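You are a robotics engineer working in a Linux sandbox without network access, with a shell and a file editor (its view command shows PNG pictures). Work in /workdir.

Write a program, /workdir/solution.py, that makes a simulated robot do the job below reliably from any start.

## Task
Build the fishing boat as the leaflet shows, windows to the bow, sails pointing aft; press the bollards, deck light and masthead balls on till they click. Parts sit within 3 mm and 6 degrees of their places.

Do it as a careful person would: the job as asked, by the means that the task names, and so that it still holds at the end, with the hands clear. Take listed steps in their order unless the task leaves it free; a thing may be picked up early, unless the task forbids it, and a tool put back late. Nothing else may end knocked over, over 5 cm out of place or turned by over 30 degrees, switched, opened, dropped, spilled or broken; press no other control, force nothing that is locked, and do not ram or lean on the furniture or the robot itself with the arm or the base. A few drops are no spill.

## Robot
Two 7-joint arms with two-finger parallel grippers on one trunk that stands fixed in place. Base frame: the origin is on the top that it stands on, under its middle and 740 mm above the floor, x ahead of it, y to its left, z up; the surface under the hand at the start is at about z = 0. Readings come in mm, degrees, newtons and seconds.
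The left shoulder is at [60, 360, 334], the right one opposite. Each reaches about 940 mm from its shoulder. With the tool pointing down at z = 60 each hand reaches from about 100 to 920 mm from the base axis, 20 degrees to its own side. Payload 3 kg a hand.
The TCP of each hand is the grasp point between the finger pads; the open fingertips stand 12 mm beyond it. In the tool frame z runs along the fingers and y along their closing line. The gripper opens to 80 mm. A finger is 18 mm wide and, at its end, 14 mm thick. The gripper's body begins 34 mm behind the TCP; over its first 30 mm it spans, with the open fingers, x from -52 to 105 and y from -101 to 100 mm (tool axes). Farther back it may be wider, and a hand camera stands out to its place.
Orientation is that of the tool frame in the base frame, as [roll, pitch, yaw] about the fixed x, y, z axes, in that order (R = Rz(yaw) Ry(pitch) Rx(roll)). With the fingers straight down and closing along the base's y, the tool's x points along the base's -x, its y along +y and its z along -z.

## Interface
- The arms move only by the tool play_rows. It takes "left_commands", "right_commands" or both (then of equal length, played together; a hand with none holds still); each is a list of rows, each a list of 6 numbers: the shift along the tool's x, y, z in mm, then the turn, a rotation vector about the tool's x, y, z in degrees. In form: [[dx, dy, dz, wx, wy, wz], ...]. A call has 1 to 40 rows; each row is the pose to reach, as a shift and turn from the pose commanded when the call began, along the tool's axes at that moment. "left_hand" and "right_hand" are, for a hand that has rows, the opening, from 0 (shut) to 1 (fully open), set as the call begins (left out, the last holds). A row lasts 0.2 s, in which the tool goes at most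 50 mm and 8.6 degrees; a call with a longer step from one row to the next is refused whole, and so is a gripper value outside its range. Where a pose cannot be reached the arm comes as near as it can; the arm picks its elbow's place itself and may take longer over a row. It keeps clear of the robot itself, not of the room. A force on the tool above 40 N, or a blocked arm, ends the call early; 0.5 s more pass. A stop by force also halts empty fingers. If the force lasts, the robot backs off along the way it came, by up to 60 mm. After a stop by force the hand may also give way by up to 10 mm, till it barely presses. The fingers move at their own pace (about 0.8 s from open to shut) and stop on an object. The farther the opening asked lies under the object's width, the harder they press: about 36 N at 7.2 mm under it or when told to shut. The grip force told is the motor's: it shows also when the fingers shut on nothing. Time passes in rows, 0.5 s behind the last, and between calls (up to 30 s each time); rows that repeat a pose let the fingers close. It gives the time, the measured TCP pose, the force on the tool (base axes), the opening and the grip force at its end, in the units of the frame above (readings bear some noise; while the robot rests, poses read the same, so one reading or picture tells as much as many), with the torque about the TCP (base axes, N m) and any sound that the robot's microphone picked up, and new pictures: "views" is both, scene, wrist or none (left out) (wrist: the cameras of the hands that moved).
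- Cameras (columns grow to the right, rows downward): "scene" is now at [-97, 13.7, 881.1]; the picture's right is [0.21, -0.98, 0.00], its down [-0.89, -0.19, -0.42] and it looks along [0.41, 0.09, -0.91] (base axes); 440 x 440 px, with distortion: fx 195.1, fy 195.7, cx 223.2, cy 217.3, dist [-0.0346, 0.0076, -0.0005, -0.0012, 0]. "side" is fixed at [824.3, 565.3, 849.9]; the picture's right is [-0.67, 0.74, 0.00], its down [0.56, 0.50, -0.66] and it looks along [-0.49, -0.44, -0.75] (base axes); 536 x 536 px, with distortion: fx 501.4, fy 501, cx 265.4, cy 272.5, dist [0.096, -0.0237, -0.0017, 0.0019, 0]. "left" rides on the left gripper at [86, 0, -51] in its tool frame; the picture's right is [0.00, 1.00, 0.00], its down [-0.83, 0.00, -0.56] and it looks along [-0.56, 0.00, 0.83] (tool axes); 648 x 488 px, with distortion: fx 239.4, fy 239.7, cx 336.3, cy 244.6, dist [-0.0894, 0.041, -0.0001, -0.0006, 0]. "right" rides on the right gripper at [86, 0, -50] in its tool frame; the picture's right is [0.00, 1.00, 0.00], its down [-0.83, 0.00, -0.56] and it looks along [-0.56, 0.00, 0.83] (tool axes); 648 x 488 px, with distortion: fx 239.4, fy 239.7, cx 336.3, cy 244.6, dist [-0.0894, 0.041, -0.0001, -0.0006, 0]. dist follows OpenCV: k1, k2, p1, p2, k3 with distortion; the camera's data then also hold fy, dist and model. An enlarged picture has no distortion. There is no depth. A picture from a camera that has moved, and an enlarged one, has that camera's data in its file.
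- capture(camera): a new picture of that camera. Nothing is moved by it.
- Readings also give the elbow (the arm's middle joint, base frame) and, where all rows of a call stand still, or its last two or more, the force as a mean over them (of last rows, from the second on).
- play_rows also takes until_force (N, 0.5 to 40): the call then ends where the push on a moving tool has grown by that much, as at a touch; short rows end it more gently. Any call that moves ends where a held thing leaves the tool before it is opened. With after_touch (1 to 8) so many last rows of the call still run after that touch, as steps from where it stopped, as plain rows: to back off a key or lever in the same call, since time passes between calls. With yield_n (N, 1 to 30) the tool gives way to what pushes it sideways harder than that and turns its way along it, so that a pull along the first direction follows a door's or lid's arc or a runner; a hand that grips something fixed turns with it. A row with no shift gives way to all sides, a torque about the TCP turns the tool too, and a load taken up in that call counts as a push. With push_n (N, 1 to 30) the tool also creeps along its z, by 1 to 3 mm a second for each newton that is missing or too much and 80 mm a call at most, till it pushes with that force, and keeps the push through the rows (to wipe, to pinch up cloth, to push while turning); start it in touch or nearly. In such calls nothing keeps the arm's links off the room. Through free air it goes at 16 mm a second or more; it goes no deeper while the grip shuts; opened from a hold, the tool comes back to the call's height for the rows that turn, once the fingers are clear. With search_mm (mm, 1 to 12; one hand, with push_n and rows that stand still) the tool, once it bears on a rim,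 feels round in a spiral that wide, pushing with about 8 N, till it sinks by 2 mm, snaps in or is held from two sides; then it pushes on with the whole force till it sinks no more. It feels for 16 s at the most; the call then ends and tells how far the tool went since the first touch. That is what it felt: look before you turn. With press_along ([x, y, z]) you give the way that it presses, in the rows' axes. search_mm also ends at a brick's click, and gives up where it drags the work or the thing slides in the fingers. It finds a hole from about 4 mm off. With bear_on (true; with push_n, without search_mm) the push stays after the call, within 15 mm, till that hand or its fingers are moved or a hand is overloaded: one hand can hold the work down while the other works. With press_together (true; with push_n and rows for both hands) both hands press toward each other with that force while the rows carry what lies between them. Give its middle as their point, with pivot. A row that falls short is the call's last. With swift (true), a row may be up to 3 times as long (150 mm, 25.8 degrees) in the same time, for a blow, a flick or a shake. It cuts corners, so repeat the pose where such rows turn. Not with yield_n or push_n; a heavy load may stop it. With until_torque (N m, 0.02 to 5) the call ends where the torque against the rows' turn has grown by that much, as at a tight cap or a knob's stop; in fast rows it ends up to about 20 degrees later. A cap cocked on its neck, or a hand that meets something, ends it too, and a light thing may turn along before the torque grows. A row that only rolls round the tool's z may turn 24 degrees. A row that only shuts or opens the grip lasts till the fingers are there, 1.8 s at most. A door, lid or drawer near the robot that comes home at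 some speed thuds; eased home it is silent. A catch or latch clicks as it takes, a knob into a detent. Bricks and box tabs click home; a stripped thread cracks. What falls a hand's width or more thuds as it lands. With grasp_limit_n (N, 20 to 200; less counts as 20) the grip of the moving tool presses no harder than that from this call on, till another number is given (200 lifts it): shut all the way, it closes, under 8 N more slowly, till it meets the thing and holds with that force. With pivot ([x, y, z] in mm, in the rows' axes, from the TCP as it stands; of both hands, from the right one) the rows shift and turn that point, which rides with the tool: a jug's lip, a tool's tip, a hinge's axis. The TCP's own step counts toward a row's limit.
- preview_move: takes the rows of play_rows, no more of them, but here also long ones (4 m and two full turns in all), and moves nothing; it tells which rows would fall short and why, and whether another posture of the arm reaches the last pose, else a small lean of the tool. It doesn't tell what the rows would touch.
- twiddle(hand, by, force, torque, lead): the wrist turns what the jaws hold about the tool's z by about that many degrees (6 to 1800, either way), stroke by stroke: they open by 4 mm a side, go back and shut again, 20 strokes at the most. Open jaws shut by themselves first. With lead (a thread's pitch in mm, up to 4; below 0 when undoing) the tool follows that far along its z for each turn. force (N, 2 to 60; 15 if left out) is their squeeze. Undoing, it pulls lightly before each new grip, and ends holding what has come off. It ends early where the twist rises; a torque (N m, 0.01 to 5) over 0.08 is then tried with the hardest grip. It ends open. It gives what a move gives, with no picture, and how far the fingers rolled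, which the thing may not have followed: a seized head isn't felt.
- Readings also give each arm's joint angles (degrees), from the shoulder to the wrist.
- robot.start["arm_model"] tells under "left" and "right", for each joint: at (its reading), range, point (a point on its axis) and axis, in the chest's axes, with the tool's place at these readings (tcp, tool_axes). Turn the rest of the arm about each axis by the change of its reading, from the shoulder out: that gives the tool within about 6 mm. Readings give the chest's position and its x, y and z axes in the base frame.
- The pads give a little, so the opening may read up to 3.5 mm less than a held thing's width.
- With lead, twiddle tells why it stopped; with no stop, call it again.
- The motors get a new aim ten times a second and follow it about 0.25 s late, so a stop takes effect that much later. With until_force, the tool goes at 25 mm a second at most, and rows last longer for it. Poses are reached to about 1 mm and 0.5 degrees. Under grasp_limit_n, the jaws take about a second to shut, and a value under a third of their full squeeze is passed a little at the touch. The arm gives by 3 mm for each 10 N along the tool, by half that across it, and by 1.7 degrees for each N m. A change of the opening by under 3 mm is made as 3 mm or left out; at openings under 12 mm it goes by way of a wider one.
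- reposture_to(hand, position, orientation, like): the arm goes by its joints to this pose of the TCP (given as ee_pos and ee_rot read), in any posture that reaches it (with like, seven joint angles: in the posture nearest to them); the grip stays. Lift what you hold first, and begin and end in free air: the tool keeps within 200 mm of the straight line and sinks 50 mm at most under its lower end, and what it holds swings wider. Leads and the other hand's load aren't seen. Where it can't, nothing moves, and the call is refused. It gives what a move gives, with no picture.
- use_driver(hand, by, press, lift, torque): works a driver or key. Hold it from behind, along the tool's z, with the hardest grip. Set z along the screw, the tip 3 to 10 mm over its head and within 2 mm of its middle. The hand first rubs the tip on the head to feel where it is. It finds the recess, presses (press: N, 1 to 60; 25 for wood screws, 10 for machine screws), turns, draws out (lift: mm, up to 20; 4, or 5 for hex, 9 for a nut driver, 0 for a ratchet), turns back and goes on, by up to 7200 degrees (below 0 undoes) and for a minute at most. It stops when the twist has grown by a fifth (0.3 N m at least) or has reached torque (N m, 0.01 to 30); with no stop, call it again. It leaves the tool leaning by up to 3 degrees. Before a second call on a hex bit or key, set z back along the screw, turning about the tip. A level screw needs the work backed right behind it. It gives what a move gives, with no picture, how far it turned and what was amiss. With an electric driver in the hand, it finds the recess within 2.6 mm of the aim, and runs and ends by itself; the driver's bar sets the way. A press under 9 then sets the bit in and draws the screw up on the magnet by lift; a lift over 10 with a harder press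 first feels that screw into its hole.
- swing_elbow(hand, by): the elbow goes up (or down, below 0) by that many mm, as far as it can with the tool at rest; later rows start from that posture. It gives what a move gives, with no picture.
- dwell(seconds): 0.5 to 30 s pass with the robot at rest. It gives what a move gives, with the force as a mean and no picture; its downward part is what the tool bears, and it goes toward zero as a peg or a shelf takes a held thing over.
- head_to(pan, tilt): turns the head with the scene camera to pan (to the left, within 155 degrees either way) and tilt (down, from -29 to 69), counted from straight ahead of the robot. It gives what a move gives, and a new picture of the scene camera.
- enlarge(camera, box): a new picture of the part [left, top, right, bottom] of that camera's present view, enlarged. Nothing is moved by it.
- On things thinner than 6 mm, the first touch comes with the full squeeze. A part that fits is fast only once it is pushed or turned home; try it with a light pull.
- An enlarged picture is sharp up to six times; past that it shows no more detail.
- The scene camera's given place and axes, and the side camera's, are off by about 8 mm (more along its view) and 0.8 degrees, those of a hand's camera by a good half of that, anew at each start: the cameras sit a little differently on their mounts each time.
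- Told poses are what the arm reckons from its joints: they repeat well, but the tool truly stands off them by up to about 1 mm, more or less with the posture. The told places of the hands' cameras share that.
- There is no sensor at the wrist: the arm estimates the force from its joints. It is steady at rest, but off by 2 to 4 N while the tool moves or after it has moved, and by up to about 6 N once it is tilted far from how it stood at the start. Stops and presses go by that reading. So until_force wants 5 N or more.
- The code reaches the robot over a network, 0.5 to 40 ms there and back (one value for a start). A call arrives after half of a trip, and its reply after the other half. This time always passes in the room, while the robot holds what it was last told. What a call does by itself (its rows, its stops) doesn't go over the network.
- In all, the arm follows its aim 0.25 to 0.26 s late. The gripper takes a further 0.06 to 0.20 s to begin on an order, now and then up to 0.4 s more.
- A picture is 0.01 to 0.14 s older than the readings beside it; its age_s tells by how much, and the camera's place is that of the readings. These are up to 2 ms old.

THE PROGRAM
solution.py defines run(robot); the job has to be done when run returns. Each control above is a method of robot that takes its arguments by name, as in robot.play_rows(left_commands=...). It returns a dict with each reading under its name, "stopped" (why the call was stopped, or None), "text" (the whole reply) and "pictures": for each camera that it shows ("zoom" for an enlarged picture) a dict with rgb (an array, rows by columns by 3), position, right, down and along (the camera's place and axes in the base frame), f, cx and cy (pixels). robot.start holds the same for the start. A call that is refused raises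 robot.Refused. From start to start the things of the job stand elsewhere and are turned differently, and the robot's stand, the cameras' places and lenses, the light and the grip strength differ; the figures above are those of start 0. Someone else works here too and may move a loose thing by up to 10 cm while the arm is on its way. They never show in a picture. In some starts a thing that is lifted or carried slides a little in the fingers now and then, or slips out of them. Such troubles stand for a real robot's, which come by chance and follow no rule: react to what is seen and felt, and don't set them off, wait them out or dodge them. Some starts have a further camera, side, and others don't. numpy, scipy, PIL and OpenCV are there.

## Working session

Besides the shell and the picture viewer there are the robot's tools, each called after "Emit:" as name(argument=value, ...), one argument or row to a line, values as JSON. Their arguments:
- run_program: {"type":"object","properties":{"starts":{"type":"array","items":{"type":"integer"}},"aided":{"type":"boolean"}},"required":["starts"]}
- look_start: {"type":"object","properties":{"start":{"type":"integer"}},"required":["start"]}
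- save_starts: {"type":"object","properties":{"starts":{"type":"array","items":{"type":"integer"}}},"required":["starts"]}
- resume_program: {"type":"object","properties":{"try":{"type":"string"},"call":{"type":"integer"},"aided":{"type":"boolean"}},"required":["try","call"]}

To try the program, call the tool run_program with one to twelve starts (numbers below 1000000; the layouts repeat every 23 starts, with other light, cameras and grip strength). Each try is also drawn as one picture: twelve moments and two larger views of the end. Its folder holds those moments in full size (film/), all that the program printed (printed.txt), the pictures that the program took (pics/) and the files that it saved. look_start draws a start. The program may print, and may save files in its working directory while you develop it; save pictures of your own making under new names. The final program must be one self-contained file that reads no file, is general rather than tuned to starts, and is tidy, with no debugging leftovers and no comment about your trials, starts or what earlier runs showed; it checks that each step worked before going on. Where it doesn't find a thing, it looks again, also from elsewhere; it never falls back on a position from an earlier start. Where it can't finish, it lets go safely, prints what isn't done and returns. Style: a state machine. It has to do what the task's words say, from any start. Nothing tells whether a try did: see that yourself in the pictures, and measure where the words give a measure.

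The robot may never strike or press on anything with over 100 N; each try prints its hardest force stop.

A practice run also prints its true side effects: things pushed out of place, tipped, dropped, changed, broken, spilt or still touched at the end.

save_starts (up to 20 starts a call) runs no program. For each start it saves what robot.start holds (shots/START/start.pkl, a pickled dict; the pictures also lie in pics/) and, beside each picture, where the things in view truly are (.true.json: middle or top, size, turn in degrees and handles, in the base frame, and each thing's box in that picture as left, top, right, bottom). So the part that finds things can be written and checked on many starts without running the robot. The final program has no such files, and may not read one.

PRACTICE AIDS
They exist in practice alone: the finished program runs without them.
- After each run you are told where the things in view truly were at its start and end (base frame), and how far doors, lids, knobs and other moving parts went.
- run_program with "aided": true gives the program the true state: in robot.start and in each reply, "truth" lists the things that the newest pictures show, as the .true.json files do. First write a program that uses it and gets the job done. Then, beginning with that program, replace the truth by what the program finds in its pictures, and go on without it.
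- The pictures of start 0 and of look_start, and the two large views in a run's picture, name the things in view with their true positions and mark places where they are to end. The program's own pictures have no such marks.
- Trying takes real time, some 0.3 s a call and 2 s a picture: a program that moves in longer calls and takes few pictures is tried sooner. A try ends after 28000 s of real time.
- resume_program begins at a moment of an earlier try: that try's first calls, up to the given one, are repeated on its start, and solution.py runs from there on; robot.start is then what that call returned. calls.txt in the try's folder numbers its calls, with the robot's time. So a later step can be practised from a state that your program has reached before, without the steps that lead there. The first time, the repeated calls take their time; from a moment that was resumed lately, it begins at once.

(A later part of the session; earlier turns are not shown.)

View /workdir/v/a.png

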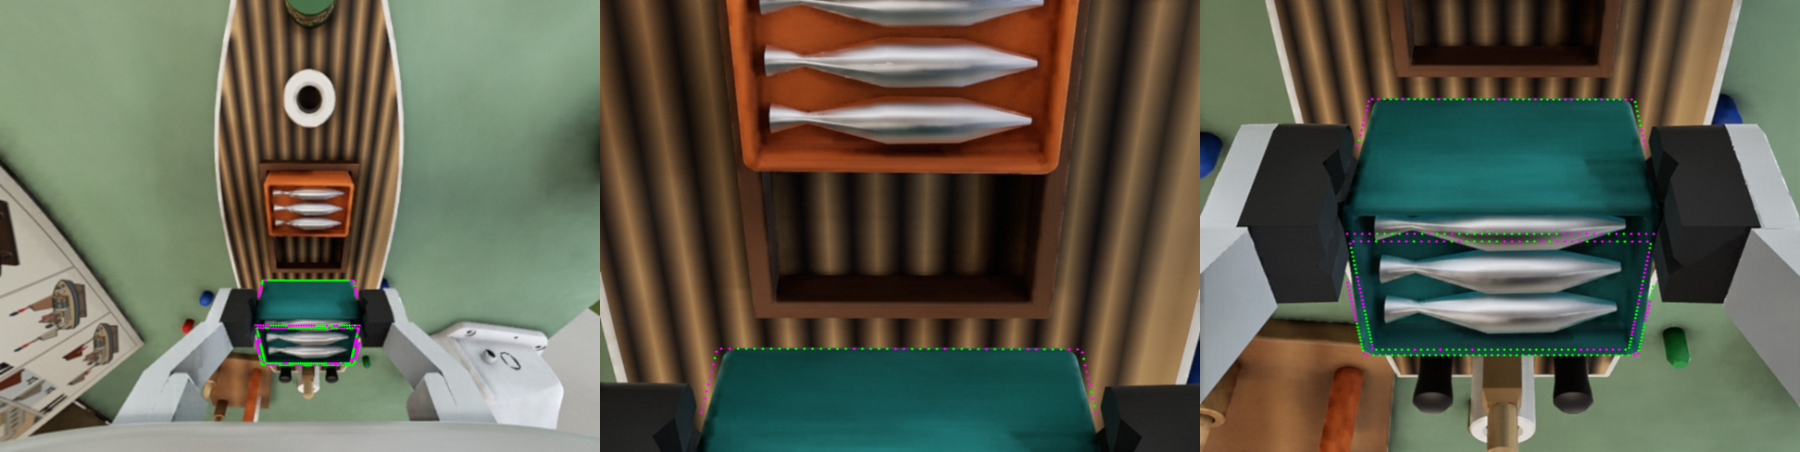

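```bash
cd /workdir; dev/seg.sh 23_6 205 262 '==|measure_grip|transfer|triang|_hand' | cut -c1-190 | tail -42; cat src/g_plan.py
```

```text
[206] triangulate: 2 (150.19 -91.27 -0.04 | yaw 58.3 lean 0) [-16.79, -0.13, 61.13]
[208] triangulate: 3 (150.59 -91.02 -0.68 | yaw 58.1 lean 0) [-16.38, 0.17, 26.7]
[209] l rows1 [0. 0 0. 0 0. 0.] left_hand=0 -> [142.1, -105.2, 26.2] F [0.5, -0.6, -0.8] w 43.2 29.7
[210] == carry teal fish load t=249
[213] measure_grip: [0, 0, -0.1, 0, -0.1, 0] share 0.53 0.57 part (287.36 78.87 111.48 | yaw 90.4 lean 0.1)
[213] == sight teal fish load t=252
[215] == aim teal fish load t=252
[217] measure_grip: [0, -0.1, 0, 0, 0, 0] share 0.63 0.63 part (287.07 78.56 71.92 | yaw 90.3 lean 0.2)
[217] == set_on teal fish load t=255
[223] measure_grip: [0, 0, 0, 0, 0, 0] share 0.63 0.63 part (287.34 78.05 71.25 | yaw 90.3 lean 0)
[223] == lift_off teal fish load t=260
[224] == sight teal fish load t=261
[226] == aim teal fish load t=261
[228] measure_grip: [0, 0, 0, 0, 0, 0] share 0.62 0.62 part (287.35 79.63 72.66 | yaw 90.3 lean 0.2)
[228] == set_on teal fish load t=264
[235] measure_grip: [0, 0, 0, 0, 0, 0] share 0.62 0.62 part (287.56 80.12 71.05 | yaw 90.6 lean 0.1)
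[235] == lift_off teal fish load t=269
[236] == sight teal fish load t=271
[238] == aim teal fish load t=271
[240] measure_grip: [0, 0, 0, 0, 0, 0] share 0.63 0.63 part (287.75 76.71 72.68 | yaw 90.6 lean 0.3)
[240] == set_on teal fish load t=273
[246] measure_grip: [0, 0, 0, 0, 0, 0] share 0.63 0.61 part (287.35 76.56 71.07 | yaw 90.4 lean 0.3)
[246] == lift_off teal fish load t=278
[247] == sight teal fish load t=280
[249] == aim teal fish load t=280
[251] measure_grip: [0, 0, 0, 0, 0, 0] share 0.64 0.64 part (285.17 77.94 72.40 | yaw 90.5 lean 0.1)
[251] == set_on teal fish load t=282
[257] measure_grip: [0, 0, 0, 0, 0, 0] share 0.63 0.63 part (286.25 78.01 70.88 | yaw 90.4 lean 0.3)
[257] == lift_off teal fish load t=286
[258] == sight teal fish load t=288
[260] == aim teal fish load t=288
[262] measure_grip: [0, 0.1, 0, 0, 0, 0] share 0.63 0.63 part (289.16 78.15 72.66 | yaw 90 lean 0)
[262] == set_on teal fish load t=290

# ---------------------------------------------------------------- choosing hand, grip and postures

APPROACH = 75.0         # a hand comes straight down on a part from this high, and goes up again
HOVER = 25.0            # a held part waits this high over its peg
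HAND_ROOM = 8.0         # what a hand likes to have round it among things
LEEWAY = 2.5            # how much of its margin it gives up where there is no other way
PICK_PLAY, RELEASE_PLAY = 12.0, 7.0     # how much wider than the part the fingers open
PAD_MIDDLE = frame([0, 0, 4])
TILTS = (0, 15, -15, 28, -28, 40, -40, 50, -50, 62, -62, 75, 90)
# A way to take a part: the tool's pose in the base frame, in the part's axes, and there once the fingers have shut.
PICK = np.dtype([("cost", float), ("tool", float, (4, 4)), ("stance", float, (4, 4)), ("grip", float, (4, 4)),
                 ("width", float), ("opening", float), ("sound", bool)])


@dataclass
class Reach:
    """A tool pose that an arm can take, with the posture from which it comes straight down to it."""

    arm: Arm
    cost: float
    index: int
    pose: np.ndarray
    posture: np.ndarray


@dataclass
class Targets:
    """Poses in which a part may be let go, with their costs and the heights of the ways down to them."""

    poses: np.ndarray
    costs: np.ndarray
    heights: np.ndarray
    aside: bool = False     # they are on the table, not on the boat

    def raised(self, by):
        return Targets(raised(self.poses, by), self.costs, self.heights, self.aside)


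@dataclass
class Transfer:
    """How to take a part from where it is to a target."""

    part: Thing
    targets: Targets
    cost: float
    hold: np.void           # a PICK
    pick: Reach
    place: Reach
    idle: np.ndarray        # the other arm's posture meanwhile


def likenesses(kind):
    """The turns that leave a part looking the same."""
    return np.array([frame(yaw=yaw) for yaw in np.arange(0, 360, kind.period or 15)])


def aligned(kind, pose, like):
    """The pose, turned about its own z as near to `like` as leaves the part looking the same."""
    turn = inverse(pose) @ like
    yaw = math.degrees(math.atan2(turn[1, 0] - turn[0, 1], turn[0, 0] + turn[1, 1]))
    return pose @ frame(yaw=kind.period * round(yaw / kind.period) if kind.period else yaw)


def raised(poses, heights):
    out = poses.copy()
    out[:, 2, 3] += heights
    return out


def slant(poses):
    """How far from straight down the fingers point."""
    return np.degrees(np.arccos(np.clip(-poses[..., 2, 2], -1, 1)))


def awkwardness(arm, q):
    tight = np.maximum(25 - np.minimum(q - arm.low, arm.high - q), 0)
    return (np.sum(tight ** 2, -1) / 200 + np.maximum(60 - q[..., 3], 0) / 6
            + np.abs(q[..., 2]) / 45 + np.abs(q[..., 4]) / 70 + 3 * (np.abs(q[..., 4]) > 90))


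def pad_overlaps(grips, length, heights):
    """Along how many mm of a side's height the pads bear; the grips are in that side's axes."""
    reach, overlaps = max(length / 2 - 2, 0), []
    for inwards in (-3, 0, 3) if length else (0,):
        along = np.clip(grips[:, 0, 3:] + inwards, -reach, reach)
        points = np.stack(np.broadcast_arrays(along, 0, np.arange(*heights, 0.5)), -1) - grips[:, None, :3, 3]
        x, _, z = np.moveaxis(points @ grips[:, :3, :3], -1, 0)
        overlaps.append(0.5 * np.sum((np.abs(x) < 8) & (z > -4.5) & (z < 10.5), 1))
    return np.max(overlaps, 0)


def level_sides(part):
    """The sides across which the fingers can close level: (the part's like pose, side, the tool's yaw)."""
    found = {}
    for turn, side, flip in itertools.product(likenesses(part.kind), part.kind.sides, (0, 180)):
        x, y, z = (part.pose @ turn @ side[0])[:3, 1]
        yaw = math.degrees(math.atan2(-x, y)) + flip
        if abs(z) < 0.1:
            found.setdefault(round(yaw / 5) % 72, (part.pose @ turn, side, yaw))
    return list(found.values())


def picks(kind, like, side, yaw, options):
    """The picks by one side of a part, raised where the hand would meet what the part rests on.

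    options: rows of (tilt, height, offset, roll, skew, shift). With the last three, the fingers push the part into
    line as they shut.
    """
    axes, width, length, heights = side
    tilt, height, offset, roll, skew, shift = options.T
    none = np.zeros(len(options))
    aims = nudges(np.c_[carry(like @ axes, np.c_[offset, none, height]), none, none, none + yaw])
    leaning = frame(rotation=FINGERS_DOWN) @ nudges(np.outer(tilt, np.eye(6)[4])) @ inverse(PAD_MIDDLE)
    askew = nudges(np.outer(skew, np.eye(6)[5])) @ nudges(np.c_[none, shift, none, roll, none, none])
    opening = width + PICK_PLAY + 2 * np.abs(shift) + np.hypot(roll, skew) * (0.15 + width / 200)
    found = np.zeros(len(options), PICK)
    found["width"], found["opening"] = width, np.minimum(opening, 80)
    bottoms = hand_centres(aims @ askew @ leaning, found["opening"])[..., 2] - HAND["radius"] - HAND["room"]
    aims = raised(aims, np.maximum(carry(like, kind.shape.corners)[:, 2].min() + 0.6 - bottoms.min(1), 0))
    found["tool"] = aims @ askew @ leaning
    found["stance"], found["grip"] = inverse(like) @ found["tool"], inverse(like) @ aims @ leaning
    higher_pad = raised(aims, (width / 2 + np.abs(shift)) * np.abs(np.radians(roll))) @ leaning
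    overlap = pad_overlaps(inverse(like @ axes) @ higher_pad, length, heights)
    flaw = np.maximum(4.5 - overlap, 0) + np.maximum(opening - 84, 0)
    found["sound"] = flaw == 0
    found["cost"] = (np.abs(tilt) / 7 + np.abs(height - np.clip(kind.holds[0], *heights)) / 7 + 0.3 * (axes[1, 1] < 0.5)
                     + np.abs(offset) / (3 + length / 6) + np.maximum(9 - overlap, 0) / 1.5 + 10 * flaw
                     + np.hypot(roll, skew) / 6 + np.abs(shift) / 6)
    return found


def crowding(room, enough=HAND_ROOM):
    """What a lack of room costs."""
    return 0.4 * (enough - room) + 4 * np.maximum(-room, 0)


class Planner:
    """Finds reaches and transfers that keep clear of the world."""

    def __init__(self, world):
        self.world = world

    def rests(self, arm):
        """Postures with the hand drawn up out of the way, the best first."""
        q = np.array([(turn, lean, 0, 105, 0, 75 - lean, -45) for turn in (0, -40, 25, -80, 50)
                      for lean in (-45, -25, -5)], float)
        bulk = arm.bulk[arm.bulk["link"] > 1]
        return q[self.world.room(arm.centres(q, bulk), bulk) > TRAVEL_ROOM - 1]

    def idles(self, arm):
        """A few such postures for the other arm."""
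        return self.rests(self.world.other(arm))[::3]

    def parking(self, arm, idle):
        """What it costs to bring the other arm into the posture `idle`."""
        return np.abs(idle - self.world.postures[self.world.other(arm)]).max() / 100

    def hand_room(self, poses, heights, openings, skip=(), enough=HAND_ROOM):
        """The least room that a hand has as it comes down to each tool pose; it may end right over something."""
        heights, openings = (np.broadcast_to(value, len(poses)) for value in (heights, openings))
        room = np.full(len(poses), enough)
        for share in np.linspace(0, 1, 1 + math.ceil(heights.max(initial=0) / 15)):
            alive = np.flatnonzero(room > -LEEWAY)
            centres = hand_centres(raised(poses[alive], share * heights[alive]), openings[alive])
            found = self.world.room(centres, HAND, skip, enough)
            room[alive] = np.where((found < 0) | (share > 0) | (heights[alive] == 0), np.minimum(room[alive], found), enough)
        return room

    def hand_costs(self, poses, heights, openings, skip=(), enough=HAND_ROOM):
        """For each tool pose, what the hand's lack of room costs; infinite if it can't come down to it."""
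        room = self.hand_room(poses, heights, openings, skip, enough)
        return np.where(room >= 0, crowding(room, enough), np.inf)

    def reach(self, arm, poses, costs, heights, skip=(), idle=None, near=None, limit=np.inf):
        """The cheapest of the tool poses to which the arm can come straight down from those heights."""
        heights = np.broadcast_to(heights, len(poses))
        usable = np.flatnonzero(costs < limit)
        index, q = arm.postures(poses[usable])
        index = usable[index]
        near = self.world.postures[arm] if near is None else near
        cost = costs[index] + awkwardness(arm, q) + np.abs(q - near).max(1) / 120
        order = np.flatnonzero((cost < limit) & (arm.slack(q) > 5))
        order = order[np.argsort(cost[order])]
        order = np.r_[order[:24], order[24::1 + len(order) // 600]]
        for some in np.split(order, range(24, len(order), 150)) if len(order) else ():
            at, room = q[some], self.world.arm_room(arm, q[some], arm.bulk, skip, idle)
            for share in np.linspace(0, 1, 1 + math.ceil(heights.max() / 30))[1:]:
                some, at, room = some[room > -LEEWAY], at[room > -LEEWAY], room[room > -LEEWAY]
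                if len(some):
                    ahead = arm.follow(at, raised(poses[index[some]], share * heights[index[some]]))
                    smooth = (np.abs(ahead - at).max(1) < 16) & (arm.slack(ahead) > 4)
                    at = np.where(smooth[:, None], ahead, at)
                    room = np.minimum(room, np.where(smooth, self.world.arm_room(arm, at, arm.bulk, skip, idle), -99))
            total = np.where((room > -LEEWAY) & self.world.untried(arm, at, 20),
                             cost[some] + 0.4 * crowding(room, TRAVEL_ROOM), np.inf)
            if np.isfinite(total).any():
                best = total.argmin()
                return Reach(arm, total[best], index[some[best]], poses[index[some[best]]], at[best])
        return None

    def viewpoint(self, arm, point, distance, slants=(10, 25, 40), skip=(), side=None, idle=None):
        """A reach from which the hand's camera has the point in free view; `side` is the way to look from."""
        sight = CAMERA_MOUNT[:3, 3] + distance * CAMERA_MOUNT[:3, :3] @ unit([0, -0.1, 1])
        options = grid(np.array(slants, float), np.arange(0.0, 360, 20))
        poses = np.array([tool_pose(point, yaw, 28 - angle) @ frame(-sight) for angle, yaw in options])
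        eyes = (poses @ CAMERA_MOUNT)[:, :3, 3]
        costs = np.abs(options[:, 0] - slants[0]) / 15 + 2.5 * self.hand_costs(poses, 0, 80, enough=TRAVEL_ROOM)
        if side is not None:
            costs += 4 * (1 - unit((eyes - point)[:, :2]) @ unit(side))
        screens = self.world.screens(skip)
        costs += [10 * screened(eye, np.array([point], float), screens, 6)[0] for eye in eyes]
        return self.reach(arm, poses, costs, 0, idle=idle)

    def prod(self, arm, part, idle):
        """A reach that puts the shut fingertips on top of a part."""
        top = carry(part.pose, part.shape.high * UP) + 3 * UP
        options = grid([0.0, 10.0, -10.0], np.arange(0.0, 360, 15))
        poses = np.array([tool_pose(top, yaw, tilt) @ frame([0, 0, -FINGERTIP]) for tilt, yaw in options])
        costs = np.abs(options[:, 0]) / 4 + self.hand_costs(poses, APPROACH, 0, [part])
        return self.reach(arm, poses, costs, APPROACH, [part], idle)

    def seats(self, step):
        """The targets on the boat for a step."""
        turns_ = likenesses(step.kind)
        early = np.repeat(np.array(step.early, float), len(turns_))
        poses = np.tile(self.world.hull.pose @ frame(step.seat) @ turns_, (len(step.early), 1, 1))
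        return Targets(raised(poses, early), early / 12, np.maximum(step.slide + HOVER - early, 50))

    def free_spots(self, part, bare):
        """The targets on the table, out of the bare points, that leave the most room to take the part again."""
        world = self.world
        bare = bare[world.on_table(bare, 90) & (bare[:, 0] > 120)]
        away = np.linalg.norm(bare[:, :2] - part.pose[:2, 3], axis=1)
        low = world.clearance(bare + 10 * UP, part.shape.radius + 50, [part]) - part.shape.radius
        worth = low + 0.5 * world.clearance(bare + 100 * UP, 150, [part]) - away / 30
        for arm in world.arms:
            worth -= np.maximum(np.abs(np.linalg.norm((bare - arm.shoulder)[:, :2], axis=1) - 500) - 200, 0) / 8
        worth[(low < 12) | (away < 30)] = -np.inf
        rests = [rest @ turn for rest, _ in part.kind.rests if lean_of(rest) < 135
                 for turn in (np.eye(4), frame(yaw=180))[:1 + (lean_of(rest) > 45 and part.kind.period < 360)]]
        poses, costs, most = [], [], worth.max(initial=-np.inf)
        while np.isfinite(worth).any() and len(costs) < 5 * 12 * len(rests):
            spot = bare[worth.argmax()]
            for rest, yaw in itertools.product(rests, range(0, 360, 30)):
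                poses.append(frame(spot, yaw) @ rest)
                costs.append((most - worth.max()) / 5 + lean_of(rest) / 8)
            worth[np.linalg.norm(bare - spot, axis=1) < 110] = -np.inf
        return Targets(np.reshape(poses, (-1, 4, 4)), np.array(costs), np.full(len(costs), APPROACH), aside=True)

    def placing(self, arm, part, hold, targets, idle=None, near=None, limit=np.inf):
        """The best reach that puts the held part on one of the targets."""
        poses = targets.poses @ hold["grip"]
        costs = np.where((slant(poses) > 95) | (np.abs(poses[:, 2, 1]) > 0.3), np.inf, targets.costs)
        some = costs < limit
        costs[some] += self.hand_costs(poses[some], targets.heights[some], hold["width"] + RELEASE_PLAY, [part])
        return self.reach(arm, poses, costs, targets.heights, [part], idle, near, limit)

    def lift(self, part):
        """How far a part has to be lifted to come free."""
        fitted = [step for step, own in self.world.parts.items() if own is part and part.parent is self.world.hull]
        return max([APPROACH, *(step.slide + HOVER for step in fitted)])

    def square_picks(self, part):
        """The picks that hold a part squarely, in groups of one grip."""
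        found = np.concatenate([
            picks(part.kind, like, side, yaw, grid(TILTS, part.kind.holds, span(0.3 * side[2], 8), [0], [0], [0]))
            for like, side, yaw in level_sides(part)] or [np.zeros(0, PICK)])
        found = found[found["sound"]]
        found["cost"] += self.hand_costs(found["tool"], self.lift(part), found["opening"])
        found = found[np.isfinite(found["cost"])]
        grips = np.unique(found["grip"].round(1) + 0.0, axis=0, return_inverse=True)[1].ravel()
        return [found[grips == k] for k in np.unique(grips)]

    def rough_picks(self, part):
        """Picks that are good enough to set a part aside, in groups; they are bred from random ones."""
        random, found = np.random.default_rng(0), [np.zeros(0, PICK)]
        sides = level_sides(part)
        for like, side, yaw in sides:
            length, (low, high) = side[2:]
            bounds = np.array([(-36, low - 5, -length / 2 - 9, -16, -35, -28), (66, high + 8, length / 2 + 9, 16, 35, 28)])
            parents = max(12, 200 // len(sides))
            options = random.uniform(*bounds, (30 * parents, 6))
            options[:, 3:] *= random.random((len(options), 3)) < 0.5
            for scatter in 0.08 * 0.8 ** np.arange(7):
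                tried = picks(part.kind, like, side, yaw, options)
                room = self.hand_room(tried["tool"], APPROACH, tried["opening"])
                tried["cost"] += crowding(room)
                found.append(tried[tried["sound"] & (room > -LEEWAY)])
                options = np.repeat(options[np.argsort(tried["cost"])[:parents]], 10, 0)
                change = random.normal(0, scatter, options.shape) * (random.random(options.shape) < 0.5)
                options = np.clip(options + change * np.ptp(bounds, axis=0), *bounds)
        found = np.concatenate(found)
        found = found[np.argsort(found["cost"])]
        found = found[np.sort(np.unique(np.round(7 * found["tool"][:, :3, :3]) + 0.0, axis=0, return_index=True)[1])]
        return [found[k:k + 30] for k in range(0, len(found), 30)]

    def transfer(self, part, targets, groups=None):
        """The cheapest way to bring the part to one of the targets, or None."""
        best = None
        groups = sorted(self.square_picks(part) if groups is None else groups, key=lambda group: group["cost"].min())
        rests = {arm: self.idles(arm) for arm in self.world.arms}
        for choice, group, arm in itertools.product(range(4), groups, self.world.arms):
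            if choice >= len(rests[arm]) or (choice and best and best.cost < 16):
                continue
            idle = rests[arm][choice]
            base = 2 * choice + self.parking(arm, idle)
            spare = (best.cost if best else np.inf) - base
            if spare < group["cost"].min() + 2:
                continue
            pick = self.reach(arm, group["tool"], group["cost"], self.lift(part), [part], idle, limit=spare - 1)
            if pick:
                hold = group[pick.index].copy()
                place = self.placing(arm, part, hold, targets, idle, pick.posture, spare - pick.cost)
                if place and pick.cost + place.cost < spare:
                    best = Transfer(part, targets, base + pick.cost + place.cost, hold, pick, place, idle)
        return best

    def ahead(self, todo, step):
        """The world as it will be when that step's turn has come."""
        hull = self.world.hull
        return self.world.supposing({self.world.parts[earlier]: (hull.pose @ frame(earlier.seat), hull)
                                     for earlier in todo[:todo.index(step)]})

    def staging(self, todo, step, bare):
        """A transfer that sets a step's part down where it can be taken to its seat when its turn comes."""
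        part = self.world.parts[step]
        groups, targets = self.rough_picks(part), self.free_spots(part, bare)
        for _ in range(8):
            transfer = self.transfer(part, targets, groups)
            if transfer is None:
                return None
            rest = targets.poses[transfer.place.index]
            with self.ahead(todo, step), self.world.supposing({part: (rest, None)}):
                if self.transfer(part, self.seats(step)):
                    return transfer
            near = np.linalg.norm(targets.poses[:, :3, 3] - rest[:3, 3], axis=1) < 60
            alike = np.abs(targets.poses[:, :3, :3] - rest[:3, :3])[..., 2 * (not part.kind.period)].max(1) < 0.7
            targets.costs[near] += np.where(alike[near], np.inf, 2)
        return None

    def boxed_in(self, todo, step, bare):
        """Whether a step's part will be out of the hands' reach, or much harder to take, when its turn comes."""
        part = self.world.parts[step]

        def cost_aside():
            transfer = self.transfer(part, self.free_spots(part, bare), self.rough_picks(part))
            return transfer.cost if transfer else np.inf

        with self.ahead(todo, step):
            if self.transfer(part, self.seats(step)):
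                return False
            later = cost_aside()
        return later == np.inf or cost_aside() < later - 3
```

```bash
cd /workdir; dev/seg.sh 23_6 190 210 '==|measure_grip|transfer|triang|find_again|rows' | cut -c1-190 | tail -22; cat src/d_kit.py
```

```text
[191] r rows5 [ 1.8 0.2 39. 0 -1.2 0 ] uf=14 -> [287.5, 38.4, 95.4] F [-0.4, -0.2, -1.1] w 43.4 29.8
[192] measure_grip: [-0.1, 0, 0, 0, 0, -0.1] share 0.66 0.66 part (287.15 39.73 72.31 | yaw 90.4 lean 0.3)
[192] == set_on orange fish load t=222
[193] r rows6 [ 0.1 0 7.5 0 0. 0 ] uf=7 -> [287.7, 38.6, 88.1] F [-0.9, 0.1, -0.6] w 43.4 29.9
[194] r rows1 [ 0 0 2.5 0 0. 0 ] uf=7 -> [287.5, 38.9, 85.9] F [-0.9, 0.3, 0] w 43.4 29.9
[194] == let_go orange fish load t=224
[195] r rows1 [0. 0 0. 0 0. 0.] right_hand=0.64 -> [287.5, 38.8, 85.8] F [-0.9, 0, 0.3] w 51.4 0
[196] r rows5 [ -0.8 0.1 -48.6 0 0. 0 ] -> [287.0, 37.8, 134.6] F [-0.7, 0.6, -0.7] w 51.4 0.1
[196] == check orange fish load t=227
[197] == plan teal fish load t=227
[197] transfer: left cost 13.9 (pick 7.3 place 5.6) w44/56 grip [-16. 0 26.] tilt 0 slant 0/0 q [ 11. 33. 64. 139. -53. 38. -186.] -> [ -54. 25. 98. 158. -47. 36. -184.] z 88 
[197] == approach teal fish load t=227
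[202] l rows1 [0. 0 0. 0 0. 0.] left_hand=0.7 -> [142.6, -105.5, 100.7] F [-0.6, -1.0, -0.5] w 56.0 0.1
[204] find_again: (150.53 -91.53 -0.00 | yaw 58.3 lean 0)
[204] == take teal fish load t=240
[205] l rows4 [ 0.2 1. 39.7 -0.1 0.3 -0.1] uf=10 -> [141.4, -105.6, 61.0] F [-0.1, -0.9, 0.6] w 56.0 0.1
[206] triangulate: 2 (150.19 -91.27 -0.04 | yaw 58.3 lean 0) [-16.79, -0.13, 61.13]
[207] l rows8 [-0.6 -0.1 35.2 0.1 -0.4 -0.1] uf=10 -> [142.0, -105.2, 26.1] F [0.4, -0.6, -1.0] w 56.0 0.1
[208] triangulate: 3 (150.59 -91.02 -0.68 | yaw 58.1 lean 0) [-16.38, 0.17, 26.7]
[209] l rows1 [0. 0 0. 0 0. 0.] left_hand=0 -> [142.1, -105.2, 26.2] F [0.5, -0.6, -0.8] w 43.2 29.7
[210] l rows7 [ -0.1 0 -74.5 0 0. 0 ] -> [141.6, -104.5, 100.4] F [-0.3, 0.1, -1.2] w 43.2 30.5
[210] == carry teal fish load t=249

# ---------------------------------------------------------------- the kit, and the leaflet's steps
# A part's own axes: z up from its underside, x towards the bow once it is fitted.

DECK = 62.0
DECK_WIDTHS = [(-180.8, 41.2), (-160, 44.9), (-140, 48.05), (-120, 50.55), (-100, 52.65), (-80, 54.3), (-60, 55.4),
               (-40, 56.1), (-20, 56.45), (0, 56.5), (20, 56.2), (40, 55.2), (60, 53.35), (80, 50.3), (100, 45.5),
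               (120, 38.75), (140, 29.8), (160, 18.1), (170, 11.2), (182.6, 1.5)]
DECK_EDGE = np.array(DECK_WIDTHS + [(x, -y) for x, y in DECK_WIDTHS[::-1]])
RAIL_EDGE = DECK_EDGE * [1.009, 1.0] + np.sign(DECK_EDGE) * [0.0, 1.8]
WINCH_PEG, FORE_SOCKET, HOLD = 140.6, 102.6, 31.6                           # places along the hull
SQUARE_POST, ROUND_POST, AFT_SOCKET, STERN_PEGS = -43, -90, -135.6, -164.6
RACK_TOP = 12.0


def peg(radius, bottom, top, x=0.0, y=0.0):
    return lathe([(radius, bottom), (radius, top - 0.9), (radius - 0.9, top)], x, y)


def hull_shape():
    solids = [lathe([(10.5, DECK), (10.5, 85)], FORE_SOCKET), lathe([(10.5, DECK), (10.5, 97)], AFT_SOCKET),
              peg(4, DECK, 80, WINCH_PEG), peg(4, DECK, 120, ROUND_POST), block(8, 8, DECK, 126, SQUARE_POST),
              peg(2.95, 126, 136, SQUARE_POST), peg(3, DECK, 71, STERN_PEGS, 26), peg(3, DECK, 71, STERN_PEGS, -26),
              block(79.6, 54, DECK, 69.5, HOLD)]
    marks = [circle(5.4, 85, FORE_SOCKET), circle(5.4, 97, AFT_SOCKET), prism(DECK_EDGE, 0, DECK)[1],
             prism(RAIL_EDGE, 0, DECK)[1], *(rectangle(34.4, 46.5, 69.5, HOLD + x) for x in (19, -19))]
    return Shape(solids, marks, [prism(RAIL_EDGE, 0, DECK), block(230, 110, 0, 10)])


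def rack_shape():
    sockets = [lathe([(11, RACK_TOP), (11, 37)], x, 35) for x in (75, -75)]
    pegs = [lathe([(4.5, RACK_TOP), (4.5, 62)], x, -35) for x in (75, -40)]
    return Shape([block(210, 119.4, 0, RACK_TOP - 0.6), *sockets], plain=pegs, step=2)


def wheelhouse_shape():
    sides = [rectangle(15.6, 13, y, 9, 20)[:, [0, 2, 1]] for y in (23, -23)]
    front = [rectangle(11.5, 13, 20, y, 20)[:, [2, 0, 1]] for y in (-13.6, 0, 13.6)]
    return Shape([block(40, 46, 0, 32)], [rectangle(8.9, 8.9, 32), *sides, *front])


def sail_shape(height, foot, head):
    web = plate([(-7, 6), (-foot, 7), (-head[0], head[1]), (-7, height - 2)], -1.5, 1.5)
    return Shape([lathe([(8, 0), (8, height)]), web], [circle(6.3, height)])


def rigged_mast_shape(bottom, top):
    """A mast's head over the sleeve of a sail, which reaches from `bottom` to `top`."""
    return Shape([lathe([(8, bottom), (8, top)]), peg(5, top, 130), peg(2.9, 130, 139.6)], [circle(6.3, top)], step=0.5)


@dataclass(eq=False)
class Kind:
    """What parts of one make share."""

    shape: Shape
    colours: tuple = ()             # its main colour first
    period: float = 0.0             # a turn that leaves it looking the same; 0: it is round
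    widths: tuple = ()              # between the fingers along its y and its x; just one if they grip it by a round
    holds: tuple = ()               # heights at which to grip it, the best first
    grippable: tuple = (0, 0)       # the heights between which the pads find a hold
    clicks: bool = False
    topples: bool = False           # left loose, it rather lies than stands
    reversible: bool = False        # it is the same upside down
    windows: tuple = ()             # (middle, outward normal) of each

    def sides(self):
        """Where the pads can bear: (axes with y across the part, width, length along x, range of heights)."""
        (width, length), height = (*self.widths, 0)[:2], self.shape.high[2]
        sides = [(np.eye(4), width, length, self.grippable), (frame(yaw=90), length, width, self.grippable),
                 (frame(height / 2 * UP, rotation=spin([90, 0, 0])), height, 0, (-2.5, 2.5))]
        return [side for side in sides if 0 < side[1] < 65]

    def rests(self):
        """The ways it can rest on a table, the likeliest first: (pose with its middle over the origin, period)."""
        ways = [((0, 0, 0), self.period), ((0, 90, 0), 360), ((180, 0, 0), self.period)]
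        if self.period:
            ways += [((90, 0, 0), 360), ((-90, 0, 0), 360), ((0, -90, 0), 360)][:int(self.period) // 120]
        if self.topples or self.reversible:
            ways = ways[1::-1] if self.topples else ways[:2]
        rests = []
        for turn, period in ways:
            pose = frame(rotation=spin(turn)) @ frame(-self.shape.middle)
            rests.append((shifted(pose, -carry(pose, self.shape.corners)[:, 2].min() * UP), period))
        return rests


def lamp(colour):
    return Kind(Shape([lathe([(6.5, 0), (6.5, 12.4), (3.8, 16.7)])], step=0.6), (colour,),
                widths=(13,), holds=(10.5,), grippable=(0, 12))


def fish_load(colour):
    return Kind(Shape([block(32, 43.5, 0, 24)], [rectangle(28.6, 40.3, 24)]), (colour, "white"), 180,
                (44, 32), (19, 22), (0, 24))


HULL = Kind(hull_shape(), ("wood", "white", "black"), 360)
RACK = Kind(rack_shape(), ("wood", "white"), 360)
LEAFLET = Kind(Shape([plate([(0, 0), (153, 262), (156, 260), (4, 0)], -213, 213)],
                     plain=[plate([(4, 0), (156, 260), (200, 0)], -213, 213)], step=4, grain=6), ("white",), 360)
WINCH = Kind(Shape([lathe([(11, 0), (11, 3)]), lathe([(10.9, 3), (10.9, 19)]), lathe([(11, 19), (11, 22)])],
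                   [circle(5.15, 22)]), ("moss", "wood", "black"),
             widths=(22,), holds=(13, 16), grippable=(0, 22), reversible=True)
BOLLARD = Kind(Shape([lathe([(6.4, 0), (6.4, 8.3)]), lathe([(6.4, 8.3), (7.5, 15.4), (5.8, 17), (1.5, 18.2)])], step=0.6),
               ("black",), widths=(15,), holds=(11, 13), grippable=(0, 16), clicks=True)
DECKHOUSE = Kind(Shape([block(89.6, 53.6, 0, 26)], [rectangle(9, 9, 26, x) for x in (23.5, -23.5)]), ("white",),
                 180, (54, 90), (20, 25), (0, 26))
SMOKESTACK = Kind(Shape([lathe([(12.4, 0), (12.4, 46)]), lathe([(12.6, 27.4), (12.6, 37.6)])], [circle(4.8, 46)]),
                  ("black", "white"), widths=(25,), holds=(34, 40), grippable=(0, 46))
WHEELHOUSE = Kind(wheelhouse_shape(), ("gold", "black"), 360, (46, 40), (22, 28), (0, 32),
                  windows=(*(((20, y, 20), (1, 0, 0)) for y in (-13.6, 0, 13.6)),
                           *(((9, 23 * side, 20), (0, side, 0)) for side in (1, -1))))
ROOF = Kind(Shape([block(45.4, 57.4, 0, 7.8), *(peg(2.6, 7.8, 15, 0, y) for y in (20.5, -20.5))],
                  [rectangle(8.9, 8.9, 7.8)]), ("red",), 180, (58, 46), (9,), (0, 8))
DECK_LIGHT = Kind(Shape([lathe([(8, 0), (8, 14.2), (6.7, 17), (5, 19), (1.5, 20)])], [circle(4, 0)], step=0.6),
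                  ("gold",), widths=(16,), holds=(11, 13), grippable=(0, 15), clicks=True, topples=True)
MAST = Kind(Shape([peg(5, 18.2, 130), peg(2.9, 130, 139.6)], plain=[lathe([(5, 0), (5, 18.2)])]), ("wood",),
            widths=(10,), holds=(112, 122), grippable=(0, 130))
COLLAR = Kind(Shape([peg(9.6, 0, 15.8)], [circle(6.3, 15.8)], step=0.6), ("gold", "black"),
              widths=(19,), holds=(10,), grippable=(0, 16), reversible=True)
ORANGE_SAIL = Kind(sail_shape(85, 78, (43, 71)), ("orange",), 360, (16,), (76, 82), (0, 85))
WHITE_SAIL = Kind(sail_shape(72, 56, (31, 59.5)), ("white",), 360, (16,), (66, 72), (0, 72))
BALL = Kind(Shape([lathe([(7.4, 0), (7.4, 10.4), (5.7, 14.2), (2, 16.5)])], step=0.6), ("blue",),
            widths=(15,), holds=(10,), grippable=(0, 11), clicks=True)


@dataclass(eq=False)
class Step:
    """A part and its seat on the hull."""

    name: str
    kind: Kind
    seat: tuple                     # (x, y, z) of the part's underside, in the hull's axes
    slide: float                    # how far above its seat it meets the peg or socket
    racked: tuple = None            # where on the rack it is kept, for those that are
    on: "Step" = None               # the part that it is set on, if that is not the hull
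    early: tuple = (0,)             # how far above its seat it may be let go, to slide down by itself


CABIN_ROOF = Step("cabin roof", ROOF, (SQUARE_POST, 0, 120), 16)
FORE_MAST = Step("fore mast", MAST, (FORE_SOCKET, 0, DECK), 23, (75, 35, RACK_TOP))
AFT_MAST = Step("aft mast", MAST, (AFT_SOCKET, 0, DECK), 35, (-75, 35, RACK_TOP))
STEPS = [
    Step("winch drum", WINCH, (WINCH_PEG, 0, DECK), 18),
    Step("port bollard", BOLLARD, (STERN_PEGS, 26, DECK), 9),
    Step("starboard bollard", BOLLARD, (STERN_PEGS, -26, DECK), 9),
    Step("orange fish load", fish_load("orange"), (HOLD + 19, 0, DECK), 7.5),
    Step("teal fish load", fish_load("teal"), (HOLD - 19, 0, DECK), 7.5),
    Step("deckhouse", DECKHOUSE, ((SQUARE_POST + ROUND_POST) / 2, 0, DECK), 74),
    Step("smokestack", SMOKESTACK, (ROUND_POST, 0, 88), 32),
    Step("wheelhouse", WHEELHOUSE, (SQUARE_POST, 0, 88), 48),
    CABIN_ROOF,
    Step("deck light", DECK_LIGHT, (SQUARE_POST, 0, 128), 8),
    Step("red side lamp", lamp("red"), (SQUARE_POST, 20.5, 128), 7, on=CABIN_ROOF),
    Step("green side lamp", lamp("green"), (SQUARE_POST, -20.5, 128), 7, on=CABIN_ROOF),
    FORE_MAST,
    AFT_MAST,
    Step("mast collar", COLLAR, (FORE_SOCKET, 0, 85), 117, on=FORE_MAST, early=(0, 15, 30, 45, 60, 75)),
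    Step("orange sail", ORANGE_SAIL, (FORE_SOCKET, 0, 101), 101, (75, -35, RACK_TOP), FORE_MAST),
    Step("white sail", WHITE_SAIL, (AFT_SOCKET, 0, 97), 105, (-40, -35, RACK_TOP), AFT_MAST, (0, 3, 6, 10)),
    Step("fore masthead ball", BALL, (FORE_SOCKET, 0, 192), 10, on=FORE_MAST),
    Step("aft masthead ball", BALL, (AFT_SOCKET, 0, 192), 10, on=AFT_MAST),
]
```

```bash
cd /workdir; grep BLOCKED runs/023_start7/log.txt | cut -c1-120; dev/seg.sh 23_7 1 470 '== (plan|push|lift_off|recover)|measure_fitted|transfer|snap' | cut -c1-150 | grep -v "== plan" | tail -32
```

```text
[510] BLOCKED a part is nowhere to be seen
[594] BLOCKED a part is nowhere to be seen
[665] BLOCKED a part is nowhere to be seen
[748] BLOCKED a part is nowhere to be seen
[69] transfer: left cost 25.0 (pick 18.0 place 7.0) w16/28 grip [-3.5 0 83.9] tilt 62 slant 62/62 q [-46. -13. 12. 169. 39. 82. 14.] -> [ 46. -21. 14.
[69] transfer: right cost 16.1 (pick 10.9 place 4.2) w16/28 grip [ 2.6 0 69.1] tilt 40 slant 40/40 q [ 60. 56. 17. 76. -36. 11. -159.] -> [ -27. 29. 8
[69] transfer: left cost 2.6 (pick 2.0 place 0.6) w15/27 grip [0 0 14.] tilt 0 slant 0/0 q [ 34. 15. 2. 142. -1. 23. 82.] -> [ 75. -6. -12. 138. -2. 4
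[69] transfer: left cost 6.2 (pick 4.6 place 1.6) w15/27 grip [ 1. 0 14.8] tilt 15 slant 15/15 q [-15. 6. -1. 152. 0 37. -1.] -> [ 41. -33. 0 160. 0 6
[69] transfer: left cost 4.8 (pick 4.1 place 0.7) w22/34 grip [ 0 0 17.] tilt 0 slant 0/0 q [ 48. 46. 27. 92. -26. 48. 86.] -> [ 64. 14. 1. 135. 0 31.
[91] measure_fitted: 1 cover 0.86 share 0.83 off [0.05, 0.57, 0.5] [-0.3, 0, 0]
[91] transfer: right cost 2.4 (pick 1.2 place 0.3) w15/27 grip [0 0 17.] tilt 0 slant 0/0 q [ 40. 14. -2. 144. 1. 23. -112.] -> [ 66. 27. 1. 112. 0 40
[132] measure_fitted: 1 cover 0.75 share 0.47 off [0.11, 0.14, -0.14] [0, 0, 0]
[132] == push_home port bollard t=144
[147] r rows1 [-0.4 0.4 1.4 0 0. 0 ] -> [308.7, 203.9, 91.5] F [0.1, 0.1, 20.5] w 0 23.0 heard: snap
[149] transfer: right cost 8.3 (pick 7.4 place 0.9) w15/27 grip [0 0 15.] tilt 0 slant 0/0 q [ 45. 3. 29. 163. -5. 15. 34.] -> [ 61. 25. 10. 117. -7. 
[184] r rows1 [-0.3 -0.3 1.4 0 0. 0 ] -> [258.5, 204.4, 73.6] F [-1.5, -1.3, 17.3] w 13.4 28.9 heard: snap
[187] transfer: left cost 5.2 (pick 1.4 place 2.4) w44/56 grip [0 0 23.] tilt 0 slant 0/0 q [ 67. 47. -1. 84. 1. 50. -81.] -> [ -1. 5. 59. 150. -10. 2
[221] measure_fitted: 1 cover 0.95 share 0.54 off [-0.03, -0.19, -0.07] [0.1, -0.1, 0.7]
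[221] transfer: left cost 5.7 (pick 1.5 place 4.2) w44/56 grip [0 0 26.] tilt 0 slant 0/0 q [ 59. 50. -3. 76. 3. 53. -149.] -> [ 54. -2. 2. 156. 0 26.
[268] measure_fitted: 1 cover 0.91 share 0.29 off [-0.02, 0.1, -0.08] [0, 0, -1.0]
[271] measure_fitted: 2 cover 0.92 share 0.39 off [0.02, 0.11, 0.02] [-0.1, 0, 1.1]
[271] transfer: left cost 10.6 (pick 8.1 place 2.5) w54/66 grip [33.9 0 28.5] tilt 28 slant 28/28 q [ 26. 37. 47. 123. 3. 32. 84.] -> [ 60. -4. -2. 14
[296] measure_fitted: 1 cover 0.99 share 0.93 off [0.14, 0.13, 0.43] [-0.1, 0, 0.5]
[296] transfer: right cost 4.6 (pick 3.4 place 0.7) w25/37 grip [0 0 38.] tilt 0 slant 0/0 q [-15. -7. 1. 169. 0 19. -29.] -> [ 65. 11. 0 129. 0 40. 3
[322] measure_fitted: 1 cover 0.97 share 0.60 off [-0.27, -0.16, 0.05] [0, -0.1, 0]
[322] transfer: right cost 17.0 (pick 13.6 place 3.4) w46/58 grip [-18.6 0 31.1] tilt 40 slant 40/40 q [ 65. 2. 3. 157. 59. 47. 28.] -> [ 66. 27. 3. 1
[348] measure_fitted: 1 cover 0.99 share 0.98 off [-0.17, 0.26, -0.28] [-0.1, -0.1, 0.4]
[352] measure_fitted: 2 cover 0.94 share 0.79 off [-0.18, 0.23, -0.55] [-0.1, -0.1, 0.6]
[352] transfer: left cost 8.5 (pick 5.1 place 2.4) w58/70 grip [0 0 13.6] tilt 0 slant 0/0 q [ 69. 30. -1. 116. 0 34. -165.] -> [ 44. -18. 8. 163. 4. 
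[383] measure_fitted: 1 cover 0.83 share 0.42 off [0.33, 0.06, 0.31] [0, 0.1, 0.8]
[383] transfer: NONE
[383] transfer: ASIDE deck light left cost 16.4 (pick 4.7 place 11.7) w20/33 grip [-5.7 -2.7 10. ][0, 1, 0, 0, 0, 0] tilt 90 slant 0/0 q [ 45. 20. 2. 
[383] transfer: left cost 3.4 (pick 1.0 place 2.4) w16/28 grip [-5.6 0 13. ] tilt 90 slant 0/90 q [ 62. 44. 2. 90. -2. 46. -25.] -> [ 28. 31. 2. 117. 
[400] transfer: left cost 3.6 (pick 1.1 place 2.4) w16/28 grip [-5.6 0 13. ] tilt 90 slant 0/90 q [ 62. 44. 2. 90. -2. 46. -25.] -> [ 28. 31. 2. 117. 
[441] measure_fitted: 1 cover 0.59 share 0.33 off [-0.02, 0, -0.01] [0, 0, 0]
[445] measure_fitted: 2 cover 0.44 share 0.14 off [0.04, -0.01, -0.04] [0, 0, 0]
```

```bash
cd /workdir; dev/seg.sh 23_7 226 268 'measure_grip|rows|==' | cut -c1-130 | tail -32; dev/seg.sh 23_7 412 446 'measure_grip|rows|==' | cut -c1-130
```

```text
[239] measure_grip: [0, 0, 0, 0, 0, 0] share 0.39 0.40 part (284.18 29.39 71.98 | yaw -89.0 lean 0.1)
[239] == set_on teal fish load t=257
[240] l rows6 [ 0 0 7.8 0 0. 0 ] uf=7 -> [283.9, 28.9, 96.2] F [-0.6, -0.6, -0.1] w 43.2 29.0 stopped in row 4 (left hand): the fo
[241] l rows1 [0 -0.1 1.4 0 0. 0 ] -> [283.9, 28.8, 96.2] F [-0.7, -0.1, 2.6] w 43.2 28.8
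[242] l rows1 [ 0 -0.1 1.4 0 0. 0 ] -> [284.0, 28.7, 96.1] F [-0.7, 0.1, 5.0] w 43.2 28.8
[243] l rows1 [ 0.1 -0.1 1.4 0 0. 0 ] -> [284.1, 28.1, 95.4] F [-2.5, -0.3, 8.5] w 43.2 29.2
[244] l rows1 [ 0 -0.3 1.4 0 0. 0 ] -> [284.1, 27.9, 95.2] F [0.2, -1.4, 8.8] w 43.2 29.0
[245] l rows1 [-0.2 0.1 1.4 0 0. 0 ] -> [284.1, 27.0, 94.1] F [0.5, -0.5, 10.3] w 43.2 29.0
[246] l rows1 [0 0.1 1.4 0 0. 0 ] -> [284.2, 26.7, 93.6] F [0, -2.1, 12.2] w 43.2 29.3
[247] l rows1 [-0.3 0 1.4 0 0. 0 ] -> [284.4, 26.4, 93.2] F [-0.9, -1.4, 16.4] w 43.2 29.0
[248] l rows1 [0 0 -5.4 0 0. 0 ] -> [284.4, 26.9, 93.3] F [1.9, -2.7, 3.4] w 43.3 28.9
[249] measure_grip: [0, 0.1, 0, 0, 0, 0] share 0.23 0.29 part (284.18 27.32 67.38 | yaw -89.1 lean 0.4)
[250] l rows3 [ 0 0 3.2 0 0. 0 ] uf=7 -> [284.2, 28.0, 93.6] F [-0.9, 0.3, 2.0] w 43.3 29.0 stopped in row 3 (left hand): the forc
[251] l rows1 [ 0.1 -0.1 1.4 0 0. 0 ] -> [284.2, 28.1, 93.6] F [1.8, -1.7, 2.1] w 43.3 28.5
[252] l rows1 [-0.2 0.3 1.4 0 0. 0 ] -> [284.2, 27.9, 93.4] F [-3.7, 1.5, 7.8] w 43.3 29.3
[253] l rows1 [ 0.3 -0.5 1.4 0 0. 0 ] -> [284.2, 27.9, 93.4] F [-0.5, 0.3, 10.1] w 43.3 28.8
[254] l rows1 [ 0.1 -0.1 1.4 0 0. 0 ] -> [284.2, 27.7, 93.3] F [-0.8, 0.5, 11.0] w 43.3 29.1
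[255] l rows1 [ 0.1 -0.1 1.4 0 0. 0 ] -> [284.4, 26.5, 91.6] F [0.3, -3.9, 12.6] w 43.6 29.0
[256] l rows1 [-0.5 0.1 1.4 0 0. 0 ] -> [284.2, 26.1, 90.1] F [-0.8, -4.3, 12.6] w 43.4 29.3
[257] l rows1 [-0.6 -0.1 1.4 0 0. 0 ] -> [284.4, 25.2, 89.0] F [-0.7, -3.7, 12.5] w 43.4 29.2
[258] l rows1 [0 0 -4.2 0 0. 0 ] -> [284.3, 26.9, 89.6] F [3.1, -3.7, 1.9] w 43.3 28.6
[259] measure_grip: [0, 0.1, 0, 0, 0, 0] share 0.18 0.28 part (284.60 27.26 63.67 | yaw -89.1 lean 0.4)
[260] l rows1 [ 0 0 1.9 0 0. 0 ] uf=7 -> [284.3, 26.8, 89.5] F [2.1, -1.6, 6.9] w 43.3 28.7
[261] l rows1 [-0.2 0.3 1.4 0 0. 0 ] -> [284.3, 26.5, 89.1] F [0.8, 0.4, 11.9] w 43.3 28.7
[262] l rows1 [0.1 0.1 1.4 0 0. 0 ] -> [284.2, 26.2, 89.0] F [0.7, 1.7, 14.6] w 43.3 29.3
[263] l rows1 [0.3 0.1 1.4 0 0. 0 ] -> [284.2, 26.2, 89.0] F [0.2, 0.2, 17.1] w 43.3 28.6
[264] l rows1 [0 0 -3. 0 0. 0.] -> [284.2, 26.2, 89.0] F [2.6, -2.6, 7.3] w 43.3 28.9
[265] measure_grip: [0, 0.1, 0, 0, 0, 0] share 0.25 0.35 part (284.65 26.43 63.25 | yaw -89.1 lean 0.3)
[265] == let_go teal fish load t=276
[266] l rows1 [0. 0 0. 0 0. 0.] left_hand=0.64 -> [284.2, 26.2, 88.9] F [0.2, 0.2, -0.3] w 51.4 0.1
[267] l rows4 [ -0.5 0.2 -47.8 0 0. 0 ] -> [283.8, 28.2, 132.9] F [-0.9, -0.7, -0.3] w 51.4 0.1
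[267] == check teal fish load t=279
[414] measure_grip: [0, 0, 0, 0, 0, 0] share 0.22 0.22 part (284.04 81.94 178.50 | yaw 179.5 lean 0.2)
[414] == sight deck light t=460
[416] == aim deck light t=460
[417] l rows5 [-39.7 3.6 -1.1 0 0 0.2] uf=14 -> [291.4, 85.8, 151.1] F [-1.9, 3.4, -1.2] w 15.0 29.3
[418] measure_grip: [0, 0, 0, 0, 0, 0] share 0.27 0.22 part (285.77 86.15 138.83 | yaw 179.6 lean 0.2)
[419] l rows1 [ 0 -0.3 0.6 0 -0.1 0.2] uf=14 -> [289.7, 85.4, 151.0] F [-1.6, 4.8, -1.2] w 15.0 29.3
[420] measure_grip: [0, 0, 0, 0, 0, 0] share 0.26 0.27 part (284.17 85.86 138.83 | yaw 179.5 lean 0.3)
[421] l rows1 [ 0 -0.2 -1. 0 -0.1 -0.3] uf=14 -> [291.2, 85.3, 151.2] F [-2.5, 2.5, -1.6] w 15.0 28.9
[422] measure_grip: [0, 0.1, 0, 0, 0, 0] share 0.31 0.31 part (285.42 85.68 138.68 | yaw 179.6 lean 0.3)
[422] == press deck light t=465
[423] l rows7 [-9.2 0 0. 0 0. 0 ] uf=7 -> [291.2, 85.3, 146.9] F [-2.1, 4.8, -1.5] w 15.0 28.7 stopped in row 6 (left hand): the f
[424] l rows1 [-1.4 0.4 -0.1 0 0. 0 ] -> [291.2, 84.9, 146.5] F [-2.1, 0, 2.1] w 15.0 29.3
[425] l rows1 [-1.4 -0.4 -0.1 0 0. 0 ] -> [291.2, 84.4, 145.5] F [-1.2, 0.2, 2.3] w 15.0 28.9
[426] l rows1 [-1.4 -0.3 -0.2 0 0. 0 ] -> [291.2, 84.4, 145.0] F [-1.4, 1.6, 5.9] w 15.0 29.4
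[427] l rows1 [-1.4 -0.1 -0.2 0 0. 0 ] -> [291.2, 84.3, 144.4] F [-3.8, 3.6, 7.8] w 15.0 29.3
[428] l rows1 [2.5 0 0. 0 0. 0 ] -> [291.2, 84.4, 144.5] F [-3.6, -0.5, -1.2] w 15.0 29.4
[429] measure_grip: [0, 0.1, 0, 0, 0, 0] share 0.24 0.26 part (285.75 84.87 132.04 | yaw 179.6 lean 0.2)
[430] l rows1 [-1.4 -0.5 0.2 0 0. 0 ] -> [291.2, 84.4, 144.5] F [-1.7, 3.1, 3.0] w 15.0 28.9
[431] l rows1 [-1.4 0.1 -0.1 0 0. 0 ] -> [291.2, 84.3, 144.1] F [-1.4, 3.8, 9.4] w 15.0 29.0
[432] l rows1 [-1.4 0.2 -0.2 0 0. 0 ] -> [291.3, 84.3, 143.2] F [-3.8, 4.4, 11.8] w 15.0 28.9
[433] l rows1 [-1.4 0.3 0.2 0 0. 0 ] -> [291.1, 84.6, 142.1] F [-1.3, 3.0, 14.3] w 15.1 29.6
[434] l rows1 [-1.4 0.1 -0.2 0 0. 0 ] -> [291.5, 84.4, 141.2] F [-3.7, 3.0, 13.8] w 15.1 28.7
[435] l rows1 [-1.4 0.1 0.2 0 0. 0 ] -> [291.2, 84.5, 140.4] F [-1.3, 4.0, 14.6] w 15.1 29.6
[436] l rows1 [-1.4 0.2 -0.2 0 0. 0 ] -> [291.4, 84.4, 138.3] F [-2.8, 4.6, 16.3] w 15.1 29.0
[437] l rows1 [ 2.7 0 0 0. 0 0. ] -> [291.4, 84.4, 138.3] F [-1.2, 3.8, 8.0] w 15.0 29.1
[438] measure_grip: [0, 0.1, 3.5, 0, 0, 0] share 0.24 0.40 part (285.79 85.05 129.53 | yaw 179.6 lean 0.3)
[438] == let_go deck light t=476
[439] l rows1 [0. 0 0. 0 0. 0.] left_hand=0.29 -> [291.4, 84.4, 138.3] F [-1.8, 6.9, 0] w 23.0 0.1
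[440] l rows5 [52.9 0 0. 0 0. 0 ] -> [291.5, 85.6, 189.8] F [-3.7, 3.5, -2.9] w 23.0 0
[440] == check deck light t=479
[445] == search deck light t=483
```

```bash
cd /workdir; cat > dev/t.py <<'E'
exec(open('/workdir/dev/ev.py').read())
ims=[]
for run,call,name in (('23_7',268,'teal fish load'),('23_7',271,'teal fish load'),('23_7',441,'deck light'),('23_7',445,'deck light')):
    b,h,v=stage(at(run,call)); p=b.by[name]; v.screens=b.world.screens([p])
    ims.append(crop(v,p.shape,[p.pose],400,f'{run} {call}',.8 if call<300 else 1.2))
    _print([(t['centre'],t['tilt'],t['yaw']) for t in truth_at(run,call) if name in t['name']])
sheet(ims,4)
E
python3 dev/t.py
```

```text
[([284.0, 31.0, 78.0], 18, 91.0)]
[([284.0, 31.0, 78.0], 18, 91.0)]
[([285.0, 85.0, 142.0], 1, -15.0)]
[([285.0, 85.0, 142.0], 1, -15.0)]
```

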